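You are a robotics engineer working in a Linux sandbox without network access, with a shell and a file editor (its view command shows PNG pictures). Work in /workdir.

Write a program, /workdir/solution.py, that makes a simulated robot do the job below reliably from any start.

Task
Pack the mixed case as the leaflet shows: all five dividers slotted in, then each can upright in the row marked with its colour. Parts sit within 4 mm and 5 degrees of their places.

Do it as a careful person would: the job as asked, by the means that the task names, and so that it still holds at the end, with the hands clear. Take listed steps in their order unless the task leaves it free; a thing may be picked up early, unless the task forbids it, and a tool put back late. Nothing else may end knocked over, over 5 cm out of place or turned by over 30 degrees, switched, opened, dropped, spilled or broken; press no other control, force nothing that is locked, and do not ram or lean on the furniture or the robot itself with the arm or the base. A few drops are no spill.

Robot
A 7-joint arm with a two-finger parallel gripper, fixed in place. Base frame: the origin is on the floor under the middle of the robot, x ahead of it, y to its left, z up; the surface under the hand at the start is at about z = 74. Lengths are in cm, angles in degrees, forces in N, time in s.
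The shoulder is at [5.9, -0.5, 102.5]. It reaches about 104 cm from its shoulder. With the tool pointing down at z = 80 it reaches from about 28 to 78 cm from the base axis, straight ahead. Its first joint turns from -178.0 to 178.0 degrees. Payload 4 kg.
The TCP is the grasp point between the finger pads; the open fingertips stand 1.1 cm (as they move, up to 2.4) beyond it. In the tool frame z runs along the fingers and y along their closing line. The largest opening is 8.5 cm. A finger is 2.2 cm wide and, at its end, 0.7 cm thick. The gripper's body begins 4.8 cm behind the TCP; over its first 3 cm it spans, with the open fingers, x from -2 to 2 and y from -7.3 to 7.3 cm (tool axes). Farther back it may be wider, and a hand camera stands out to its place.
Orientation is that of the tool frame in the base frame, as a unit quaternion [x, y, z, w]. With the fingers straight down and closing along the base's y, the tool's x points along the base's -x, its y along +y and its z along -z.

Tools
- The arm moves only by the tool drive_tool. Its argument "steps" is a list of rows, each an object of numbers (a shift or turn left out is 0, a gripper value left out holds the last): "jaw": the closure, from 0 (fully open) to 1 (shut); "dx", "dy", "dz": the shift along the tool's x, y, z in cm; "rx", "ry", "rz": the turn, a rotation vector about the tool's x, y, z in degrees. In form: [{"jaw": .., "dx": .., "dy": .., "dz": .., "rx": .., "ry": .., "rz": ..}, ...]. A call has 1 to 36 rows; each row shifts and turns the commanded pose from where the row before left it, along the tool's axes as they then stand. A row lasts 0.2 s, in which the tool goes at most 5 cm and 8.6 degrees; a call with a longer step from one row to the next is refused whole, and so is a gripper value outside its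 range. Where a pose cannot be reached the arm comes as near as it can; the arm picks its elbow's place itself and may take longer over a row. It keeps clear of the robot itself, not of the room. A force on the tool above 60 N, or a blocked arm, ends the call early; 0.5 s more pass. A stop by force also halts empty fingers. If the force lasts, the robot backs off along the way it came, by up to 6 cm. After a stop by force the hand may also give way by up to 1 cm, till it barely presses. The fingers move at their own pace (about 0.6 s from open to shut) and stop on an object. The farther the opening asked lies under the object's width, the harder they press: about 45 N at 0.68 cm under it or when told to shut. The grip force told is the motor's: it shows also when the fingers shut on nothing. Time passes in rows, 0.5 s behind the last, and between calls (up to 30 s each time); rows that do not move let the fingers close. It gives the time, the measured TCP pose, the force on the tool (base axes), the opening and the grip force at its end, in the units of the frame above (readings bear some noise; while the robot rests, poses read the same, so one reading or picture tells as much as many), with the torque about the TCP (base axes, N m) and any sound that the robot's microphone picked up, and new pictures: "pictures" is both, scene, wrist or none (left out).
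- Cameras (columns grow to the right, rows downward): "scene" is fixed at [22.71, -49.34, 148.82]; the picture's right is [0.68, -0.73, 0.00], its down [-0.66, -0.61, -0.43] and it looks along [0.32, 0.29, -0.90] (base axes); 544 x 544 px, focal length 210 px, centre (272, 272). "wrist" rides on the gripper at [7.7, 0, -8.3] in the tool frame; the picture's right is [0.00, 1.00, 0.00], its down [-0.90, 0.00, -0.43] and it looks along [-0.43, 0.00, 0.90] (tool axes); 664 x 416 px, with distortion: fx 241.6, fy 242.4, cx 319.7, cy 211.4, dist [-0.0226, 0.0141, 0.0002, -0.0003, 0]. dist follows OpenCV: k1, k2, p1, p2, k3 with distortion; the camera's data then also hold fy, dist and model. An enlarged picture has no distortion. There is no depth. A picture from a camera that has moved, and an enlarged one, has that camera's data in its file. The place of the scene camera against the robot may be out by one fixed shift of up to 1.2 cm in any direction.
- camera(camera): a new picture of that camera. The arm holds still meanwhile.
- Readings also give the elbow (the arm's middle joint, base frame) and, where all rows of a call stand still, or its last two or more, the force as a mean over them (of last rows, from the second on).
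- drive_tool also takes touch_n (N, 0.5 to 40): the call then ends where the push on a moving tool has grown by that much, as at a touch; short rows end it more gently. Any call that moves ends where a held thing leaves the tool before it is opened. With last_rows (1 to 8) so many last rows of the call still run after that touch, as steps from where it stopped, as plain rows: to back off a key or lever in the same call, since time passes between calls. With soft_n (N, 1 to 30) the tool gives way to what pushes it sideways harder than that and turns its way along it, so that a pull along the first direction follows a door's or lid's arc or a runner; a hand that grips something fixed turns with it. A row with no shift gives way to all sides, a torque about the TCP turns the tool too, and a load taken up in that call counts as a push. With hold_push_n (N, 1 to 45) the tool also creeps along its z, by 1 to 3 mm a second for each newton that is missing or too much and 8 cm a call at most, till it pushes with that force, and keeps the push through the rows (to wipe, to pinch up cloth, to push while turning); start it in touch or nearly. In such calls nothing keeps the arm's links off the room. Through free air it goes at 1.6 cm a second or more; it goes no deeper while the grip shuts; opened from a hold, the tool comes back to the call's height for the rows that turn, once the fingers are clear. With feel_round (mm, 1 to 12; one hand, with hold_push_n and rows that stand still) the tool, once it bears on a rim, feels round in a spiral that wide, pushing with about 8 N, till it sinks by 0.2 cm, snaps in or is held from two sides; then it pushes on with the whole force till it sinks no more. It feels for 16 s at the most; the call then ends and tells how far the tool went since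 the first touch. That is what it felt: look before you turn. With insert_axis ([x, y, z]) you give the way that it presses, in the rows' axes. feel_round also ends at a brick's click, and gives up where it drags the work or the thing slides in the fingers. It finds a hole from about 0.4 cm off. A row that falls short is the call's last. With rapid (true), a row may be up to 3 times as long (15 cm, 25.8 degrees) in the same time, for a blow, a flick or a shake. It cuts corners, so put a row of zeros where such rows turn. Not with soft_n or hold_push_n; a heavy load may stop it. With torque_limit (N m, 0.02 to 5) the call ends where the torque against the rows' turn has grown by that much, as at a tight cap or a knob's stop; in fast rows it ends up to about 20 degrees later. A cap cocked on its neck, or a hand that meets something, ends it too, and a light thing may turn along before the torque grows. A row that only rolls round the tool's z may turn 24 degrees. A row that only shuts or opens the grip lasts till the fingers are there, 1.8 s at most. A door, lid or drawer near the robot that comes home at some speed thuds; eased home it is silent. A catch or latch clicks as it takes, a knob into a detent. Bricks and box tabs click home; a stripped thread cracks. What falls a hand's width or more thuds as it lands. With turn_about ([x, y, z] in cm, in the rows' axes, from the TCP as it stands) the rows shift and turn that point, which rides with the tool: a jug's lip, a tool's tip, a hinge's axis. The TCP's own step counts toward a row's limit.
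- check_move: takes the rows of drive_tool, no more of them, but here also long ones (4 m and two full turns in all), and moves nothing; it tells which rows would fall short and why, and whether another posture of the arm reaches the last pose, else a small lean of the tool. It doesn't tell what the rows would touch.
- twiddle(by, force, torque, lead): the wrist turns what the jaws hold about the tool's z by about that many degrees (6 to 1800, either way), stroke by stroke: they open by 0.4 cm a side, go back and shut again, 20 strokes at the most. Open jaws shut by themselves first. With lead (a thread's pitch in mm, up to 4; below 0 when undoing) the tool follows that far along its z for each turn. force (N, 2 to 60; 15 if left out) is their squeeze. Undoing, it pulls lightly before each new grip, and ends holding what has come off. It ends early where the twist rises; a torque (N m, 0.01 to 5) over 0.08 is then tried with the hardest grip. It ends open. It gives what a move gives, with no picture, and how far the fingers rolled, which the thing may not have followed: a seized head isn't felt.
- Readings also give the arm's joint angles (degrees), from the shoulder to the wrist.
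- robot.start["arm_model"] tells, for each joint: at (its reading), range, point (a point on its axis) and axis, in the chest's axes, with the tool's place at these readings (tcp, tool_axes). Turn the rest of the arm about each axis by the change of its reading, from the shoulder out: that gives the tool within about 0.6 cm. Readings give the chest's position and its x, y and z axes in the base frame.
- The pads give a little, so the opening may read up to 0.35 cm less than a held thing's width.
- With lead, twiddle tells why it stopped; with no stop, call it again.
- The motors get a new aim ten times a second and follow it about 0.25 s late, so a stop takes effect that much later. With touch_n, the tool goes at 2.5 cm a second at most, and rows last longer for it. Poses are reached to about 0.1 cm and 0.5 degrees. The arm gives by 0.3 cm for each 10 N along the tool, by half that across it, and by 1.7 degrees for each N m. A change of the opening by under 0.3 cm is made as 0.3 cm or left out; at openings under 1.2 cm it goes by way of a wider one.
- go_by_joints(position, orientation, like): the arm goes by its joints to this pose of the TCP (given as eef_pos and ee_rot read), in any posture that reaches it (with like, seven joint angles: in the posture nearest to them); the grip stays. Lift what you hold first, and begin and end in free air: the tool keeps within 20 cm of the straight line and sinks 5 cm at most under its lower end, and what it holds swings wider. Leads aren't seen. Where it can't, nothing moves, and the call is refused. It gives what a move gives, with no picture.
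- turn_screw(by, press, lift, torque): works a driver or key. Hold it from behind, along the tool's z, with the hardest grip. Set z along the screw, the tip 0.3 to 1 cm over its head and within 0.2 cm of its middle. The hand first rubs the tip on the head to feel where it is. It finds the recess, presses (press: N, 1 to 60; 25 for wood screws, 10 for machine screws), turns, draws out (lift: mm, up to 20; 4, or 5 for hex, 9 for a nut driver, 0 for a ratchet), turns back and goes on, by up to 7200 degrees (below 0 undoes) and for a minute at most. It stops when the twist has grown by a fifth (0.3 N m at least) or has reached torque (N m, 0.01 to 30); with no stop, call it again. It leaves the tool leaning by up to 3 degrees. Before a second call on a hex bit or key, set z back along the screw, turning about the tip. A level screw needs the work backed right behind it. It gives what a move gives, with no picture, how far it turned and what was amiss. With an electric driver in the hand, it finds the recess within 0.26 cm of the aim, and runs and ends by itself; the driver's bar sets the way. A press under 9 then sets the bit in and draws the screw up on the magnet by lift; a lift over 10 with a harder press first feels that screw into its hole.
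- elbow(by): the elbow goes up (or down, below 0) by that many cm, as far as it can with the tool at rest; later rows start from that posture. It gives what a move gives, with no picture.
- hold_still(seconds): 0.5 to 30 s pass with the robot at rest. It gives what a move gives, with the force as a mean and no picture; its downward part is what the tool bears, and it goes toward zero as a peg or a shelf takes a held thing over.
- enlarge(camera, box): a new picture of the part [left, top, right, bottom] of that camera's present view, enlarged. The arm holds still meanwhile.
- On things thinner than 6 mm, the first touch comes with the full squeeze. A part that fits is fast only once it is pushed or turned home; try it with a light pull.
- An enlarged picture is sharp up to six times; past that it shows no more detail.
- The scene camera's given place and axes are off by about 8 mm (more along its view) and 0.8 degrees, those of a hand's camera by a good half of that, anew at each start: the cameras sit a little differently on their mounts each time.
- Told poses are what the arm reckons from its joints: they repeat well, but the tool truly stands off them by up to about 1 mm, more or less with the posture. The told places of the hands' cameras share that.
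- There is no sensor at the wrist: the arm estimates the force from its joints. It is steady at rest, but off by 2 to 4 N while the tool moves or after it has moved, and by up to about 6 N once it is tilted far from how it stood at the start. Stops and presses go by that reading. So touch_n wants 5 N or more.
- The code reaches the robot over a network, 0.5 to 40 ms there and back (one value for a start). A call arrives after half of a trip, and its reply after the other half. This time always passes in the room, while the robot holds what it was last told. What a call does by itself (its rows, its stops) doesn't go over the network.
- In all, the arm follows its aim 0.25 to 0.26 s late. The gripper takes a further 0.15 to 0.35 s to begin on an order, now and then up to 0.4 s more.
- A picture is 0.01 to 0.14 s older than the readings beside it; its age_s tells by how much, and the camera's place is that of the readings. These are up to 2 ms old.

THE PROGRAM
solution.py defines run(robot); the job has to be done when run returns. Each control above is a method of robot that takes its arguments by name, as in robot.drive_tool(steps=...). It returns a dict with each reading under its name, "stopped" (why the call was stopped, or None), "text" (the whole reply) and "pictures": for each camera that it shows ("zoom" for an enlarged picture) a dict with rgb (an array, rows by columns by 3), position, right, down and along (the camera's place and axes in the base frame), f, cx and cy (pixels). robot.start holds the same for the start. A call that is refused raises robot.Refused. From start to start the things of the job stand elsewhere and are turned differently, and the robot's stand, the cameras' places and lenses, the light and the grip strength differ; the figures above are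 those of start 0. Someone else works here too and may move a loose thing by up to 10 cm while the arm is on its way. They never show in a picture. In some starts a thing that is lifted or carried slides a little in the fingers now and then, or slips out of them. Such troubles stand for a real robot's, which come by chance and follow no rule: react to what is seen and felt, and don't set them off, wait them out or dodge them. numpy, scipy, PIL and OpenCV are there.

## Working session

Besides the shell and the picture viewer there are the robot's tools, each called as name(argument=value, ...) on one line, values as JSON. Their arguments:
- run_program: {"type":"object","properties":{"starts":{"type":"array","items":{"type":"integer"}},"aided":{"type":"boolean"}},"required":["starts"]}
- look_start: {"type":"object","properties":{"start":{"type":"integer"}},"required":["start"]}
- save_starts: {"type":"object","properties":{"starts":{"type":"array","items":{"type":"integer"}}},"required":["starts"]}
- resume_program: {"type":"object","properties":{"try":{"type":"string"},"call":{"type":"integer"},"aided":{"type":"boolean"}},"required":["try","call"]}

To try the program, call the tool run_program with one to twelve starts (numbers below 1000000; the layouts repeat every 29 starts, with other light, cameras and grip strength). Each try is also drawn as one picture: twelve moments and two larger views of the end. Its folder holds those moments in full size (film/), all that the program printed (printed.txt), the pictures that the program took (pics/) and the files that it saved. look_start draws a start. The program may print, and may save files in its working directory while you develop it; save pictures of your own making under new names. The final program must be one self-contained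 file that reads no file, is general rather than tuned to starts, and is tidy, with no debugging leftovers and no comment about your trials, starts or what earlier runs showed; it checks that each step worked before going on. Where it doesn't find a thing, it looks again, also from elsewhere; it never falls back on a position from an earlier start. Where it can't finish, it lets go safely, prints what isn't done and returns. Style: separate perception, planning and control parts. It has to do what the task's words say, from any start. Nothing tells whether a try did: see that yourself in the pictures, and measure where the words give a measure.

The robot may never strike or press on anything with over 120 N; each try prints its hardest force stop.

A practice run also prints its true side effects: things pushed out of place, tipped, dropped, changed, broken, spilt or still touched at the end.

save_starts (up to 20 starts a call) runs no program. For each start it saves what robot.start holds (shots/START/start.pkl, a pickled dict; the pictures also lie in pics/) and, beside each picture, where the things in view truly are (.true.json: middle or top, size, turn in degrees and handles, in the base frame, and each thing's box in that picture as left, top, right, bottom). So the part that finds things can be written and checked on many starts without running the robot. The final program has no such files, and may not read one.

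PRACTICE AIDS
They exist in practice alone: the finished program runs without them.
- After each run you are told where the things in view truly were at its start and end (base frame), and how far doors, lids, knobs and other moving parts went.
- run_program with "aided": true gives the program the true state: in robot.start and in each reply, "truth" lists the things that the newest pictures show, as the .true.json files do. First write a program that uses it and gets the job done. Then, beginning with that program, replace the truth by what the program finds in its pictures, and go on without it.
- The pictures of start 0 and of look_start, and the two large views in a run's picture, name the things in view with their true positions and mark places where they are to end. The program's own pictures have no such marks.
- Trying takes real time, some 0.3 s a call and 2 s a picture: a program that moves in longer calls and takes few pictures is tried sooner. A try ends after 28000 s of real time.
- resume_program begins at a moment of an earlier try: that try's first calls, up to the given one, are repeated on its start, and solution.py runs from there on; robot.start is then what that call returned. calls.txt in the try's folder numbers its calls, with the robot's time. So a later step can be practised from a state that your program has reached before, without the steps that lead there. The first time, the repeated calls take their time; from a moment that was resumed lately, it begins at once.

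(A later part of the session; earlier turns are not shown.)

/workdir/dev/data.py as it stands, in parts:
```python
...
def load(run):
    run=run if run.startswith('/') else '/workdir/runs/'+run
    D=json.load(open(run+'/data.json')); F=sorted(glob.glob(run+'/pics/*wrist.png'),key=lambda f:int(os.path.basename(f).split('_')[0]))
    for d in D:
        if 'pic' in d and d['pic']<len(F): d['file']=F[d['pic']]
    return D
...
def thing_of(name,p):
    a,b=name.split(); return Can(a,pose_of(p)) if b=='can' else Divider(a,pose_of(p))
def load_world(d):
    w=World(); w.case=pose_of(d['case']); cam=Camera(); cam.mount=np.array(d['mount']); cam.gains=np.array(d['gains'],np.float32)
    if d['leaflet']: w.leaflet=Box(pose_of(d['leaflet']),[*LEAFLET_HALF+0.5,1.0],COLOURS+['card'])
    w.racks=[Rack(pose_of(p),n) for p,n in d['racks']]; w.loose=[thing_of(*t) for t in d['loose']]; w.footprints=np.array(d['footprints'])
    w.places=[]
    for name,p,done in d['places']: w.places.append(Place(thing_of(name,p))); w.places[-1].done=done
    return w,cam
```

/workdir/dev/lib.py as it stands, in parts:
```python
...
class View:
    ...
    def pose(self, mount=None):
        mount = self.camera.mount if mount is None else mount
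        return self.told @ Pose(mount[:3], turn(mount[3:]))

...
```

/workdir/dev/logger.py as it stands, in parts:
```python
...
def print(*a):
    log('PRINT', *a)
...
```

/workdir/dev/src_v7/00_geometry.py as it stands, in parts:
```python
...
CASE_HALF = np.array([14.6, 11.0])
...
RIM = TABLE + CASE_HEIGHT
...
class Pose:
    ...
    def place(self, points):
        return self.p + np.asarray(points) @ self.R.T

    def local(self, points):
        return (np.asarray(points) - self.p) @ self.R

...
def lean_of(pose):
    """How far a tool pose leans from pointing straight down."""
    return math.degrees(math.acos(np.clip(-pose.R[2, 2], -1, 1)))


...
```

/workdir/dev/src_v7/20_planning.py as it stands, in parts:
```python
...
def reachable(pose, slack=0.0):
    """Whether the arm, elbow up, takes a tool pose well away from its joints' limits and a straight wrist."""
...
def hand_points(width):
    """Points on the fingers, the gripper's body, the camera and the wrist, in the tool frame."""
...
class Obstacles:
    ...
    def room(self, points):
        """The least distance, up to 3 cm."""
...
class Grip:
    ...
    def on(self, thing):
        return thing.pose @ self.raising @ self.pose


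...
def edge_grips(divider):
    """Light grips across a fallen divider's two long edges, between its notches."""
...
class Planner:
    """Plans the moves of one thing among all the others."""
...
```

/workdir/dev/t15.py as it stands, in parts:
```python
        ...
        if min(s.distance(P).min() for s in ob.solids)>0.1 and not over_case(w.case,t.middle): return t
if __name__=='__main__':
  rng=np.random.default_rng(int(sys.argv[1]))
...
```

View /tmp/v.png

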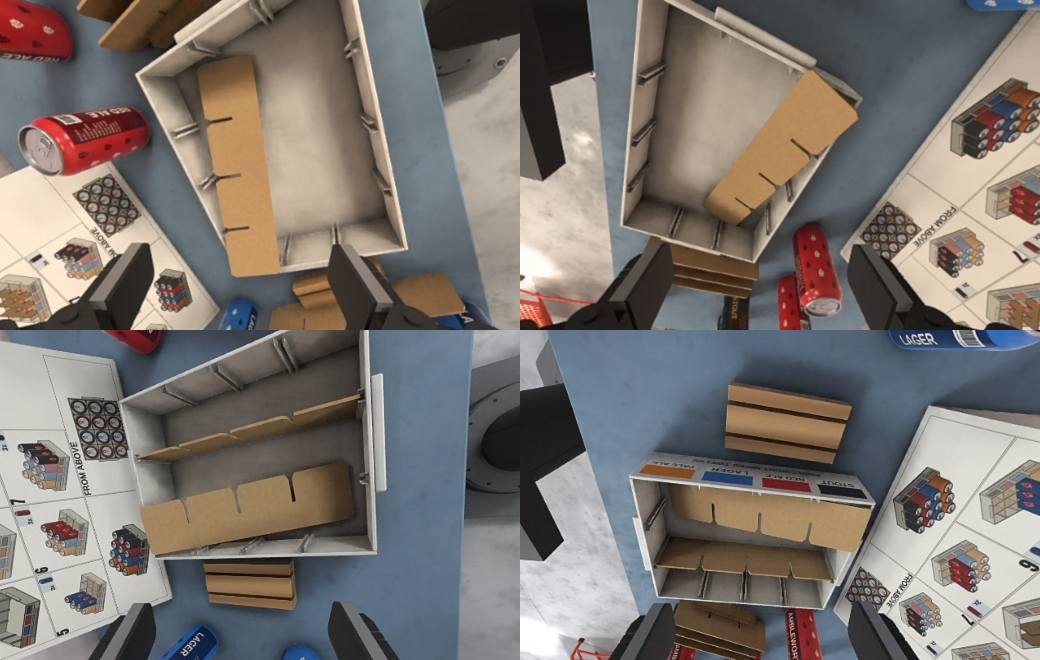

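```bash
cd /workdir/dev && cat > t71.py <<'EOF'
from data import *
def get(run,n):
    D=load(run); d=[x for x in D if x.get('note')=='examine' and x['n']==n][0]
    w,cam=load_world(d); th=thing_of(d['thing'],d['pose']); w.loose.append(th); return w,th
if __name__=='__main__':
  for run,n in (('032_start149',73),('032_start156',97)):
    w,th=get(run,n); P=Planner(w,th)
    print(run,'corners in case',w.case.local(th.pose.place(th.outline[[0,2,-3,-1]])).round(1).tolist(),CASE_HALF,RIM)
    picks=P.picks(th,righting_grips); print(len(picks),[(round(c,1),g.width,g.pose.p.round(1).tolist()) for c,g in picks[:5]])
    rooms=[]
    for g in edge_grips(th):
        tool=g.on(th); rooms.append((round(min(P.obstacles.room(tool.place(hand_points(x))) for x in (g.opening,g.width)),2),g.pose.p.round(1).tolist(),round(lean_of(tool)),reachable(tool)))
    print(sorted([r for r in rooms if r[2]<63],reverse=True)[:6])
EOF
python3 t71.py; sed -n '/^def viewpoint/,/^class Relief/p;/^def above_things/,/^def outermost/p' ../src/20_planning.py; sed -n '/def rests_on_case/,$p' ../src/20_planning.py; sed -n 28,48p ../src/00_geometry.py
```

```text
032_start149 corners in case [[15.0, -4.5, 82.2], [13.5, -11.2, 83.3], [-11.8, 0.3, 74.5], [-13.4, -6.4, 75.6]] [14.6 11. ] 81.8
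0 []
[(np.float64(0.39), [3.6, -0.9, 0.0], 18, False), (np.float64(0.39), [3.6, -0.9, 0.0], 18, False), (np.float64(0.31), [5.4, -0.9, 0.0], 18, False), (np.float64(0.31), [5.4, -0.9, 0.0], 18, False), (np.float64(0.24), [9.0, -0.9, 0.0], 18, False), (np.float64(0.24), [9.0, -0.9, 0.0], 18, False)]
032_start156 corners in case [[-12.8, 8.2, 74.6], [-12.3, 1.2, 74.7], [14.5, 10.1, 82.1], [14.9, 3.1, 82.2]] [14.6 11. ] 81.8
0 []
[(np.float64(-0.03), [-9.0, 0.9, 0.0], 15, False), (np.float64(-0.03), [-9.0, 0.9, 0.0], 15, False), (np.float64(-0.06), [10.7, 0.1, 0.0], 60, np.True_), (np.float64(-0.07), [1.9, 0.1, 0.0], 20, np.True_), (np.float64(-0.07), [1.9, 0.1, 0.0], 20, np.False_), (np.float64(-0.07), [-9.0, 0.1, 0.0], 5, np.True_)]
def viewpoint(eye, target, yaw):
    """A tool pose that puts the camera near the eye point, facing the target, turned near a yaw."""
    for pull, pitch in itertools.product((0, -4, 4, -8, 8, -12, 12, 16, 20, 24, 28, 32), (18, 5)):
        place = eye - pull * heading(azimuth(eye))
        sight = (target - place) / norm(target - place)
        axis = np.cross(-UP, sight)
        swing = turn(axis / max(norm(axis), 1e-9) * math.degrees(math.acos(-sight[2])))
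        for change in sorted(range(-180, 180, 15), key=abs):
            axes = swing @ tool_down(place, yaw + change, pitch).R
            pose = Pose(place - axes @ CAMERA_IN_TOOL, axes)
            if reachable(pose, 8) and lean_of(pose) < 50:
                return pose
    return None


def box_points(*spans):
    """Points on the surface of a box that is given by its spans along x, y and z."""
    points = lattice(*(np.linspace(low, high, math.ceil((high - low) / 1.8) + 1) for low, high in spans))
    return points[(np.isclose(points, np.min(spans, 1)) | np.isclose(points, np.max(spans, 1))).any(1)]


@functools.lru_cache(None)
def hand_points(width):
    """Points on the fingers, the gripper's body, the camera and the wrist, in the tool frame."""
    finger = np.vstack([np.linspace(a, b, math.ceil(norm(b - a).max() / 0.7) + 1).reshape(-1, 3)
                        for a, b in finger_links(width)])
    finger = np.unique(np.vstack([finger, finger * [0, 1, 1]]).round(2), axis=0)
    parts = [finger, finger * [1, -1, 1],
             box_points((-2, 2), (-3.6, 3.6), (-8, -4.8)), box_points((-5.4, -2), (-2, 2), (-12, -8.5)),
             box_points((6.3, 9.8), (-1.6, 1.6), (-12, -8.2)), box_points((2, 8.2), (-5.2, 5.2), (-17, -14))]
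    parts += [circle(4.2 if z > -14 else 4.9, 12, z) for z in np.arange(-10.3, -37, -3.2)]
    return np.vstack(parts)


class Obstacles:
    """Measures the room between points and the table or a set of solids."""

    def __init__(self, solids):
        self.solids = solids
        corners = [solid.pose.place(solid.outline) for solid in solids]
        self.low, self.high = np.array([c.min(0) - 3 for c in corners]), np.array([c.max(0) + 3 for c in corners])

    def room(self, points):
        """The least distance, up to 3 cm."""
        least = min(3.0, points[:, 2].min() - TABLE)
        points = points[points[:, 2] < self.high[:, 2].max()]
        if len(points):
            for k in np.flatnonzero(((self.low < points.max(0)) & (self.high > points.min(0))).all(1)):
                least = min(least, self.solids[k].distance(points).min())
        return least


class Relief:
def above_things(world, pose):
    """The tool pose, raised as far as the open hand needs to stay clear of all things."""
    relief = Relief(world.solids() if world.case else [], 2.0)
    lowest = relief.lowest(pose.p, hand_points(MAX_OPENING) @ pose.R.T) + HEADROOM
    return within_reach(pose.at_height(max(pose.p[2], lowest)))


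def outermost(points, count):
    def rests_on_case(self):
        """The poses of a divider lying flat across the case: on its rim, or a short one on the long ones."""
        short = self.thing.kind == "short"
        if short and not all(place.done for place in self.world.places[:2]):
            return []
        stances = itertools.product((0, -PITCH, PITCH), (-1, 1) if short else (0,), (90, 270), (-90, 90))
        return [Target(self.world.case @ level(x, y, RIM + DIVIDER_THICKNESS / 2, yaw) @ Pose(R=turn(face * X)),
                       0.03 * abs(x)) for x, y, yaw, face in stances]
RIM = TABLE + CASE_HEIGHT
PITCH = 7.2
ROWS = PITCH * np.array([-1.5, -0.5, 0.5, 1.5])
COLUMNS = PITCH * np.array([-1.0, 0.0, 1.0])

DIVIDER_LENGTH = {"long": 28.3, "short": 21.1}
DIVIDER_HEIGHT, DIVIDER_THICKNESS = 7.0, 0.3
# Where the notches lie along a divider, and whether they open upwards (1) or downwards (-1).
NOTCHES = {"long": ((-7.2, 0.0, 7.2), 1), "short": ((-3.6, 3.6), -1)}
# Places in the case in the leaflet's order: kind, x, y and turn in the case's frame.
DIVIDER_PLACES = [("long", 0.0, -3.6, 0), ("long", 0.0, 3.6, 0), ("short", 0.0, 0.0, 90),
                  ("short", -7.2, 0.0, 90), ("short", 7.2, 0.0, 90)]
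SEATED_TOP = TABLE + CASE_FLOOR + DIVIDER_HEIGHT
RACK_SPACING, RACK_LENGTH, RACK_HEIGHT, SLOT_FLOOR = 3.4, 14.0, 2.6, TABLE + 0.8
RACKED_TOP = SLOT_FLOOR + DIVIDER_HEIGHT

CAN_RADIUS, CAN_HEIGHT, LID_RADIUS, NECK_HEIGHT = 3.3, 15.7, 2.7, 1.5
LID = TABLE + CAN_HEIGHT
COLOURS = ["orange", "blue", "red", "black"]

LEAFLET_HALF, LEAFLET_LEAN = np.array([21.0, 14.85]), 30.0
```

```bash
cd /workdir; wc -l src/*; cat src/40_job.py
```

```text
   274 src/00_geometry.py
   758 src/10_perception.py
   738 src/20_planning.py
   155 src/30_control.py
   527 src/40_job.py
  2452 total


# =============================================================================
# The job
# =============================================================================

TABLE_NEAR = 22.0
SWEEP = (-80, -57, -34, -11, 12, 35, 58)
MAX_STEPS, MAX_TROUBLES, MAX_SEARCHES = 90, 24, 3
MAX_TRIES = {Can: 24, Divider: 40}


class Scout:
    """Takes the camera to viewpoints and keeps the world up to date with what it shows."""

    def __init__(self, arm, world):
        self.arm, self.world = arm, world
        self.doubts, self.examined, self.alarms, self.searches = [], [], set(), collections.Counter()

    def views_from(self, poses):
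        arm, views = self.arm, []
        arm.open(MAX_OPENING)
        for pose in filter(None, poses):
            arm.untwist()
            if arm.drive(plan_transit(self.world, arm.pose, above_things(self.world, pose)), 4.5):
                raise Trouble("the arm was stopped on its way to a viewpoint")
            views.append(arm.look())
        return views

    def opposite_views(self, target, height, yaw, offset=(0, 0, 0)):
        """Two views of a point, half a turn apart, so that errors of the camera's mount cancel."""
        stances = [(yaw, np.array(offset)), (yaw + 180, -np.array(offset))]
        stances.sort(key=lambda stance: abs(wrap(stance[0] - swing_and_yaw(self.arm.pose)[1])))
        return self.views_from([viewpoint(target + height * UP + shift, target, angle) for angle, shift in stances])

    def views_round(self, target, angle, out):
        """Slanting views of a point from four sides, one of them at an angle."""
        angles = sorted(wrap(angle - azimuth(target) + np.arange(0, 360, 90))) + np.array(azimuth(target))
        return self.views_from([viewpoint(np.r_[(target + out * heading(angle))[:2], max(target[2] + 24, 108)],
                                          target, angle) for angle in angles])

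    def sweep(self, radius):
        """Views of the whole table."""
        poses = [within_reach(tool_down(SHOULDER + radius * heading(angle) + 17.5 * UP, angle + 90, 10))
                 for angle in SWEEP]
        self.arm.jump(poses[0])
        return self.views_from(poses)

    def view_case(self, stances):
        """Views of the case from above, for pairs of a turn from the arm's plane and a tilt."""
        middle, poses = self.world.case.p, []
        for change, tilt in stances:
            yaw = azimuth(middle) + change
            axes = tool_down(middle, yaw, tilt).R
            eye = middle + 116 * UP + (5 - tilt / 4.5) * heading(yaw)
            poses.append(within_reach(Pose(eye - axes @ CAMERA_IN_TOOL, axes)))
        return self.views_from(poses)

    # ---- Finding everything ----

    def survey(self):
        """Find everything anew."""
        world, first, views = self.world, self.world.case is None, []
        for radius in (50, 38, 60):
            views += self.sweep(radius)
            if self.find_case(views):
                break
        else:
            raise Trouble("the case is not to be seen")
        close = self.view_case([(120, 10), (50, 0), (0, 25), (-60, 0), (-120, 20)])
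        views += close
        world.case = fit_case(views, world.case, world.packed(Can), calibrate=first)[0]
        if first:
            balance_white(close, world.case)
        world.leaflet = world.leaflet or search_leaflet(views, Area((55, -40), (95, 40), 0.5))
        self.take_stock(views, close)
        self.find_missing(views)
        log("survey", world.case.p[:2], round(world.case.yaw, 2), self.arm.camera.mount, world.leaflet and world.leaflet.pose.p, [int(place.done) for place in world.places], "strays", [(thing.name, thing.middle) for thing in world.strays()], "missing", [part.name for part in world.unpacked(world.loose)])  # dev
        dump_world("survey", world, self.arm.camera)  # dev

    def find_case(self, views):
        world = self.world
        if world.case:
            pose, share, fixed = fit_case(views, world.case, world.packed(Can))
            if not fixed or share < 0.55:
                pose = find_case(views, Area.around(world.case.p, 15, 0.5), world.case.yaw + np.arange(-60, 61, 2),
                                 world.packed(Can))
        else:
            pose = find_case(views, Area((22, -45), (78, 45), 0.5), np.arange(0, 180, 2), calibrate=True)
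        world.case = pose or world.case
        return pose is not None

    def take_stock(self, views, close):
        """Note the cans and dividers that stand, and the places that have been filled."""
        world = self.world
        packed = [world.case.place(can.pose.p) for can in world.packed(Can)]
        lids = [(lid, paint) for lid, paint in find_lids(views, Area((18, -88), (98, 72), 0.2), world.case)
                if all(gap(lid, other) > 3 for other in packed)]
        world.loose = name_cans(lids, [part.colour for part in world.unpacked() if isinstance(part, Can)])
        for place in world.places:
            if not place.done and isinstance(place.part, Divider):
                place.done = is_seated(close, place.thing(world.case))
        if not all(place.done for place in world.places[:len(DIVIDER_PLACES)]):
            for divider in find_standing_dividers(views, Area((20, -60), (80, 55), 0.2), np.arange(0, 180, 2)):
                wanted = [part.name for part in world.unpacked(world.loose)]
                racked = any(rack.holds(divider.middle) for rack in world.racks) or in_rack(views, divider)
                if divider.name in wanted and not over_case(world.case, divider.middle, 1.0):
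                    if racked or not world.racks:
                        world.loose.append(divider)
        world.loose = [thing for thing in world.loose if all(gap(thing.middle, doubt) > 1.5 for doubt in self.doubts)]
        self.doubts = []
        self.sort_out()

    def sort_out(self):
        """Count loose cans that stand in a cell of their colour as packed, and note the racks and the table."""
        world = self.world
        for place, can in itertools.product(world.places, list(world.loose)):
            if isinstance(can, Can) and can.standing and can.name == place.part.name and not place.done:
                if gap(can.pose.p, place.thing(world.case).pose.p) < 0.7:
                    place.done = True
                    world.loose.remove(can)
        world.note_racks()
        world.note_table()

    def find_missing(self, views):
        """Search for the parts that neither stand nor are packed, if need be from elsewhere too."""
        world = self.world
        for radius in (None, 62):
            missing = [part for part in world.unpacked(world.loose) if self.searches[part.name] < MAX_SEARCHES]
            if missing and radius:
                views = views + self.sweep(radius)
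            for part in missing:
                found = Search(views, part, world.solids()).anywhere(Area((24, -88), (95, 66), 1.5))
                log(" search", part.name, [(round(score, 2), thing.middle) for score, thing in found])  # dev
                for _, guess in [entry for entry in found if entry[0] > 0.04][:3]:
                    if self.examine(guess):
                        break
                else:
                    self.searches[part.name] += bool(radius)

    def examine(self, thing):
        """Measure a loose thing's pose from close by; gives it, or None if it is not there."""
        world = self.world
        world.loose = [other for other in world.loose if other is not thing] + [thing]
        if isinstance(thing, Can):
            views = self.views_round(thing.middle, angle_of(thing.pose.R[:, 2]), 25)
        else:
            views = self.views_round(thing.middle, angle_of(thing.pose.R[:, 1] + 0.5 * thing.pose.R[:, 0]), 18)
        world.loose.remove(thing)
        if len(views) < 2:
            return None
        score, found = Search(views, thing, world.solids()).near(thing.middle, thing.pose)
        found = settled(right_way_up(views, found), world.case, world.racks)
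        log(" examine", found.name, round(score, 2), found.middle, "yaw", round(found.pose.yaw), "tilt", round(180 - lean_of(found.pose)), len(views))  # dev
        dump_world("examine", world, self.arm.camera, thing=found.name, pose=found.pose, guess=thing.pose, score=score, views=len(views))  # dev
        if score < least_match(found):
            found = isinstance(found, Divider) and as_racked(views, found)
        if not found or found.middle[0] < TABLE_NEAR:
            return None
        world.loose.append(found)
        self.examined.append(found)
        self.sort_out()
        return found

    def read_labels(self):
        """Look at the long walls from outside and lay out the cells by the colours marked there."""
        world, views = self.world, []
        for shift, out, side in itertools.product((0, -10, 10), (16, 24), (-1, 1)):
            wall = world.case.place([0, side * CASE_HALF[1], RIM])
            eye = world.case.place([shift, side * (CASE_HALF[1] + out), 108])
            views += self.views_from([viewpoint(eye, wall, azimuth(eye))])
            labels = read_labels(views, world.case, world.loose) if views else None
            if labels:
                log("labels", labels, len(views))  # dev
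                return world.add_cells(labels)
        raise Trouble("the marks on the case are not to be made out")

    # ---- Checks on the way ----

    def alarm(self, message):
        """Ask for a new survey, unless one has just been made for the same reason."""
        if message not in self.alarms:
            self.alarms.add(message)
            raise Trouble(message)

    def check_scene(self, view):
        """Make sure that the standing cans which the view should show are still in their places."""
        loose = self.world.loose
        for can in loose:
            if isinstance(can, Can) and can.standing and lid_in_view(view, can.pose.p):
                in_sight = view.sees_past(can.pose.p + circle(2.7, 8), [other for other in loose if other is not can])
                if in_sight.all() and centre_lid(view, can.pose.p)[1] < LID_CONTRAST:
                    self.alarm(f"a {can.name} is no longer where it was")

    def check_case(self):
        """Make sure that the case has not moved."""
        world = self.world
        note("hover_case", pose=world.case, share=1)  # dev
        if not case_in_place(self.arm.look(), world.case, world.packed(), world.loose):
            self.alarm("the case is no longer where it was")

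    def doubt(self, thing):
        self.doubts.append(thing.middle)
        raise Trouble(f"the {thing.name} is not where it was seen")

    def measure_can(self, can):
        view = self.arm.look()
        lid, contrast = centre_lid(view, can.pose.p)
        log("  measure", lid - can.pose.p, round(contrast, 2))  # dev
        if contrast < LID_CONTRAST:
            self.doubt(can)
        can.pose = Pose(lid, can.pose.R)
        self.check_scene(view)

    def measure_divider(self, divider):
        """Measure a standing divider closely, and with it its rack."""
        edge = divider.top_edge
        views = self.opposite_views(edge.p, 27, azimuth(edge.p) + 90)
        found = measure_divider(views, edge, 0.25) if views else None
        if not found or found.kind != divider.kind:
            self.doubt(divider)
        self.world.loose[self.world.loose.index(divider)] = found
        self.world.note_racks()
        self.check_scene(views[0])
        return found

    def measure_rack(self, rack):
        """Measure where the slots of a rack lie; gives how far it has moved."""
        before, top = rack.pose, TABLE + RACK_HEIGHT
        views = self.opposite_views(rack.pose.at_height(top).p, 30, azimuth(rack.pose.p) + 90)
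        lines = [trace_line(views, (slot @ Pose(shift * Y)).at_height(top), RACK_LENGTH / 2 - 1, slot_evidence)
                 for slot in rack.slots for shift in (0, -1, 1) if views]
        line, share = max(lines, key=lambda entry: entry[1], default=(None, 0))
        if share > 0.7:
            rack.follow(line)
        log("  rack", round(share, 2), before.local(rack.pose.p), round(rack.pose.yaw - before.yaw, 2))  # dev
        return rack.pose @ before.inverse()

    def confirm(self, place):
        """Look from above whether a part sits in its place, and measure the case again."""
        world = self.world
        middle = world.case.at_height(RIM).p
        if isinstance(place.part, Divider):
            yaw = azimuth(middle) + 90
            views = self.opposite_views(middle, 32, yaw, 7 * heading(yaw + wrap(world.case.yaw + 45 - yaw, 90)))
        else:
            yaw = azimuth(middle) + wrap(world.case.yaw + 90 - azimuth(middle), 180)
            views = self.views_from([viewpoint(middle + 35 * UP - 2 * heading(yaw), middle - 2 * heading(yaw), yaw)])
        pose, share, fixed = fit_case(views, world.case, world.packed(Can), world.loose) if views else (None, 0, False)
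        note("high_case", pose=pose, share=share)  # dev
        if share < 0.5 or not fixed:
            raise Trouble("the case is no longer where it was")
        world.case = pose
        if isinstance(place.part, Divider):
            place.done = is_seated(views, place.thing(pose))
        else:
            for cell in world.places[len(DIVIDER_PLACES):]:
                expected = cell.thing(pose).pose.p
                if cell is place or (cell.done and lid_in_view(views[0], expected)):
                    lid, contrast = centre_lid(views[0], expected)
                    log("  lid", lid - expected, round(contrast, 2)) if cell is place or contrast < 0.7 else None  # dev
                    cell.done = contrast > LID_CONTRAST and gap(lid, expected) < 0.55
                    if not cell.done:
                        raise Trouble(f"a {cell.part.name} does not sit in its place")
        if not place.done:
            raise Trouble(f"the {place.part.name} does not sit in its place")
        self.alarms.clear()


class Packer:
    """Fills the places of the case one after the other."""

    def __init__(self, robot):
        self.arm, self.world = Arm(robot), World()
        self.scout = Scout(self.arm, self.world)
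        self.tries, self.origin = collections.Counter(), None

    def work(self):
        """Take steps until none is left; after any trouble free the hand and look at everything again."""
        troubles, surveyed = 0, False
        for _ in range(MAX_STEPS):
            try:
                self.free_hand()
                if not surveyed:
                    self.scout.survey()
                    surveyed = True
                if not self.step():
                    if self.world.unpacked():
                        self.scout.alarm("no part that is left can be moved")
                    return
            except Exception as trouble:
                log(__import__("traceback").format_exc()) if not isinstance(trouble, Trouble) else None  # dev
                print(f"Looking again: {trouble}.")
                troubles, surveyed = troubles + 1, False
                if troubles >= MAX_TROUBLES:
                    return

    def finish(self):
        """Leave the hand empty and clear, and say what is not done."""
        arm = self.arm
        for _ in range(3):
            with contextlib.suppress(Trouble, arm.robot.Refused):
                self.free_hand()
                arm.rise(110)
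                break
        left = [part.name for part in self.world.unpacked()]
        print(f"Not packed: {', '.join(left)}." if left else "The case is packed.")

    def step(self):
        """Right a fallen part or else fill the next place; tells whether there was something to do."""
        world = self.world
        if any(self.right(thing) for thing in world.strays() if self.may_try(thing)):
            return True
        for place in world.places:
            if not place.done:
                if self.may_try(place.part) and self.fill(place):
                    return True
                if isinstance(place.part, Divider):
                    return False
        if len(world.places) == len(DIVIDER_PLACES):
            self.scout.read_labels()
            return True
        return False

    def may_try(self, part):
        return self.tries[part.name] < MAX_TRIES[type(part)]

    def fill(self, place):
        """Bring a part into a place, or to a spot for a better grip; tells whether one could be moved."""
        world = self.world
        log("FILL", place.part.name, place.part.pose.p[:2])  # dev
        things = [thing for thing in world.loose if thing.name == place.part.name and thing.standing]
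        if isinstance(place.part, Divider):
            things = map(self.scout.measure_divider, sorted(things, key=lambda thing: gap(thing.middle, world.case.p)))
        else:
            things.sort(key=lambda thing: -gap(thing.middle, SHOULDER))
        for thing in things:
            move = Planner(world, thing).packing(place)
            if move:
                self.pack(move)
                return True
        for can in things:
            move = Planner(world, can).regripping(place)
            if move:
                self.shift(move)
                return True
        return False

    def right(self, thing):
        """Take a fallen or misplaced part a step towards standing ready; tells whether anything was done."""
        log("RIGHT", thing.name, thing.middle)  # dev
        dump_world("right", self.world, self.arm.camera, index=self.world.loose.index(thing))  # dev
        if not Planner(self.world, thing).recovery():
            return False
        self.tries[thing.name] += 1
        found = thing if thing in self.scout.examined else self.scout.examine(thing)
        if not found:
            raise Trouble(f"the {thing.name} is not where it was seen")
        move = found in self.world.strays() and Planner(self.world, found).recovery()
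        if move:
            if move.target.rack:
                move.pose = self.scout.measure_rack(move.target.rack) @ move.pose
            carry = self.pack if move.target.place else self.shift
            {"carry": carry, "tip": self.tip, "push": self.push}[move.way](move)
        return True

    # ---- Handling ----

    def pack(self, move):
        """Carry a part to the case, put it in and see that it sits."""
        arm = self.arm
        if not self.pick(move):
            return
        self.carry(move.pose)
        self.scout.check_case()
        above, goal = arm.pose, move.pose @ arm.grip.pose
        note("put", thing=move.thing.name, pose=move.pose)  # dev
        if isinstance(move.thing, Divider):
            arm.move([goal.at_height(above.p[2])])
            arm.feel(jiggle(goal, move.pose), 0.3)
            seated = arm.pose.p[2] < goal.p[2] + 6.5 and self.lower(goal) < DIVIDER_HEIGHT / 2 - 0.5
        else:
            arm.settle(goal.at_height(above.p[2]))
            seated = self.lower(goal) < MAX_SLIDE
        if not seated:
            arm.move([arm.pose.at_height(above.p[2])], step=1.2)
            raise Trouble(f"the {move.thing.name} does not go in")
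        self.release()
        self.scout.confirm(move.target.place)

    def shift(self, move):
        """Carry a part to a pose in which it waits for a new grip."""
        if self.pick(move):
            self.set_down(move.pose, move.target.rack is not None)

    def tip(self, move):
        """Tip a divider that stands on end down into its slot."""
        arm, divider = self.arm, move.thing.at(move.pose)
        self.grasp(move)
        legs = [[tool for _, tool in leg] for leg in tipping(divider, move.target.rack, arm.grip, move.swivel)]
        first, along = legs[0][0], move.pose.R[:, 0]
        straightened = first.shifted((arm.pose.p - first.p) @ along * along)
        for leg in [[straightened]] + legs:
            if arm.feel(leg, touch=25.0) > 1.5:
                raise Trouble(f"something is in the way of the {divider.name}")
        self.lower(arm.pose)
        self.release()
        self.world.loose.append(divider)

    def push(self, move):
        """Slide a fallen divider along with the fingertips."""
        arm, start, shift = self.arm, move.grip.on(move.thing), move.pose.p - move.thing.pose.p
        self.approach(move)
        if arm.feel([start, start.shifted(-1.2 * UP)]) > 2.0:
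            self.retreat()
            self.scout.doubt(move.thing)
        arm.move([arm.pose.shifted(0.3 * UP)])
        arm.feel([arm.pose.shifted(shift * (1 + (PUSH_RUN_UP - 1.2) / norm(shift)))])
        arm.move([arm.pose.shifted(0.5 * UP - shift / norm(shift))])
        self.retreat()
        self.world.loose[self.world.loose.index(move.thing)] = move.thing.at(move.pose)

    def pick(self, move):
        """Take a thing and lift it clear; tells whether it still sits well enough in the fingers to go on."""
        arm = self.arm
        self.grasp(move)
        self.origin = arm.carried().pose if move.thing.standing else None
        arm.drive([lifted(self.world, arm.carried(), arm.grip)], 1.2)
        log("   NECK") if arm.grip.width != move.grip.width else None  # dev
        return arm.grip.width == move.grip.width or not move.thing.standing

    def approach(self, move):
        """Bring the fingers, opened for the move, to just short of where they meet its thing."""
        arm, thing, grip = self.arm, move.thing, move.grip
        self.tries[thing.name] += 1
        log(" pick", move.way, thing.name, thing.pose.p, "grip", grip.pose.p, grip.width, round(grip.opening, 1), grip.grazing, round(grip.cost, 2), "tool", swing_and_yaw(grip.on(thing)), "->", move.pose.p, move.pose.R[2], swing_and_yaw(move.pose @ grip.pose))  # dev
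        self.world.attempts.append(grip.on(thing))
        self.scout.examined.clear()
        arm.open(grip.opening)
        arm.untwist()
        arm.move(plan_transit(self.world, arm.pose, within_reach(backed_off(grip.on(thing), STAND_OFF))))
        arm.lift_elbow()
        if isinstance(thing, Can) and thing.standing:
            self.scout.measure_can(thing)
        note("pick", thing=thing.name, pose=thing.pose)  # dev
        arm.move([within_reach(backed_off(grip.on(thing), 6.0))])

    def grasp(self, move):
        """Bring the fingers round a thing and shut them on it."""
        arm, thing, grip = self.arm, move.thing, move.grip
        self.approach(move)
        goal = grip.on(thing)
        if grip.grazing:
            advance = fingertip(grip.width) - fingertip(grip.opening)
            arrived = arm.feel([backed_off(goal, -advance - 1.0)]) < 1.7
            arm.move([backed_off(arm.pose, advance - 0.3)])
        else:
            arrived = arm.feel([goal]) < 0.5
        if not (arrived and arm.take(thing, grip)):
            arm.open(grip.opening)
            arm.move([within_reach(backed_off(goal, STAND_OFF))], step=1.5)
            self.scout.doubt(thing)
        self.world.loose.remove(thing)

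    def carry(self, pose):
        arm, world = self.arm, self.world
        path = plan_carry(world, Relief(world.solids(), CARRY_MARGIN), arm.carried(), arm.grip, pose, slack=-1.5)
        if not path:
            raise Trouble(f"there is no way for the {arm.held.name}")
        arm.move(path, step=2.4)

    def lower(self, goal):
        """Lower the tool towards a pose until its load bears; gives how high above that pose it stays."""
        self.arm.feel([goal.shifted(-1.2 * UP)])
        log(" SEAT", round(self.arm.pose.p[2] - goal.p[2], 2))  # dev
        return self.arm.pose.p[2] - goal.p[2]

    def find_slot(self, pose):
        """Feel to both sides for a slot with a corner of the held divider; gives the tool's goal in that slot."""
        arm, heights = self.arm, []
        tipped = corner_first(arm.held.at(pose)) @ arm.grip.pose
        arm.move([tipped.at_height(arm.pose.p[2])])
        for shift in (0, *np.outer(np.r_[1:7, 0.5:6], (0.13, -0.13)).ravel(), 0):
            aside = shift * pose.R[:, 1]
            above = [arm.pose.shifted(0.6 * UP), tipped.shifted(aside).at_height(arm.pose.p[2] + 0.6)] * bool(heights)
            arm.feel(above + [tipped.shifted(aside - 0.6 * UP)])
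            heights.append(arm.pose.p[2] - tipped.p[2])
            log(" PROBE", round(shift, 2), round(heights[-1], 2), round((arm.pose.p - tipped.p) @ pose.R[:, 1], 2))  # dev
            if heights[-1] < max(0.6, np.median(heights) - 1.0):
                break
        goal = (pose @ arm.grip.pose).shifted(arm.pose.p - tipped.p)
        arm.feel([arm.pose.shifted(0.4 * UP), goal.shifted(0.4 * UP)], 0.3)
        return goal.shifted(-heights[-1] * UP)

    def set_down(self, pose, in_slot):
        """Carry the held thing to a pose, lower it until it bears and let go."""
        arm, thing = self.arm, self.arm.held.at(pose)
        self.carry(pose)
        goal = self.find_slot(pose) if in_slot else pose @ arm.grip.pose
        if self.lower(goal) > MAX_SLIDE:
            raise Trouble(f"something is in the way of the {thing.name}")
        self.release()
        self.world.loose.append(thing)

    def release(self):
        self.arm.open(self.arm.grip.release)
        self.retreat()

    def retreat(self):
        arm = self.arm
        arm.move([backed_off(arm.pose, 5.0)], step=1.5)
        arm.move([within_reach(backed_off(arm.pose, STAND_OFF - 5.0))])

    def free_hand(self):
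        """Put what is held back where it stood, or failing that straight down."""
        arm, origin, self.origin = self.arm, self.origin, None
        if arm.held and origin:
            self.set_down(origin, isinstance(arm.held, Divider))
        elif arm.held:
            self.lower(arm.pose.shifted(min(TABLE - arm.pose.place(arm.load)[:, 2].min(), 0) * UP))
            self.release()


def run(robot):
    packer = Packer(robot)
    packer.work()
    packer.finish()
```

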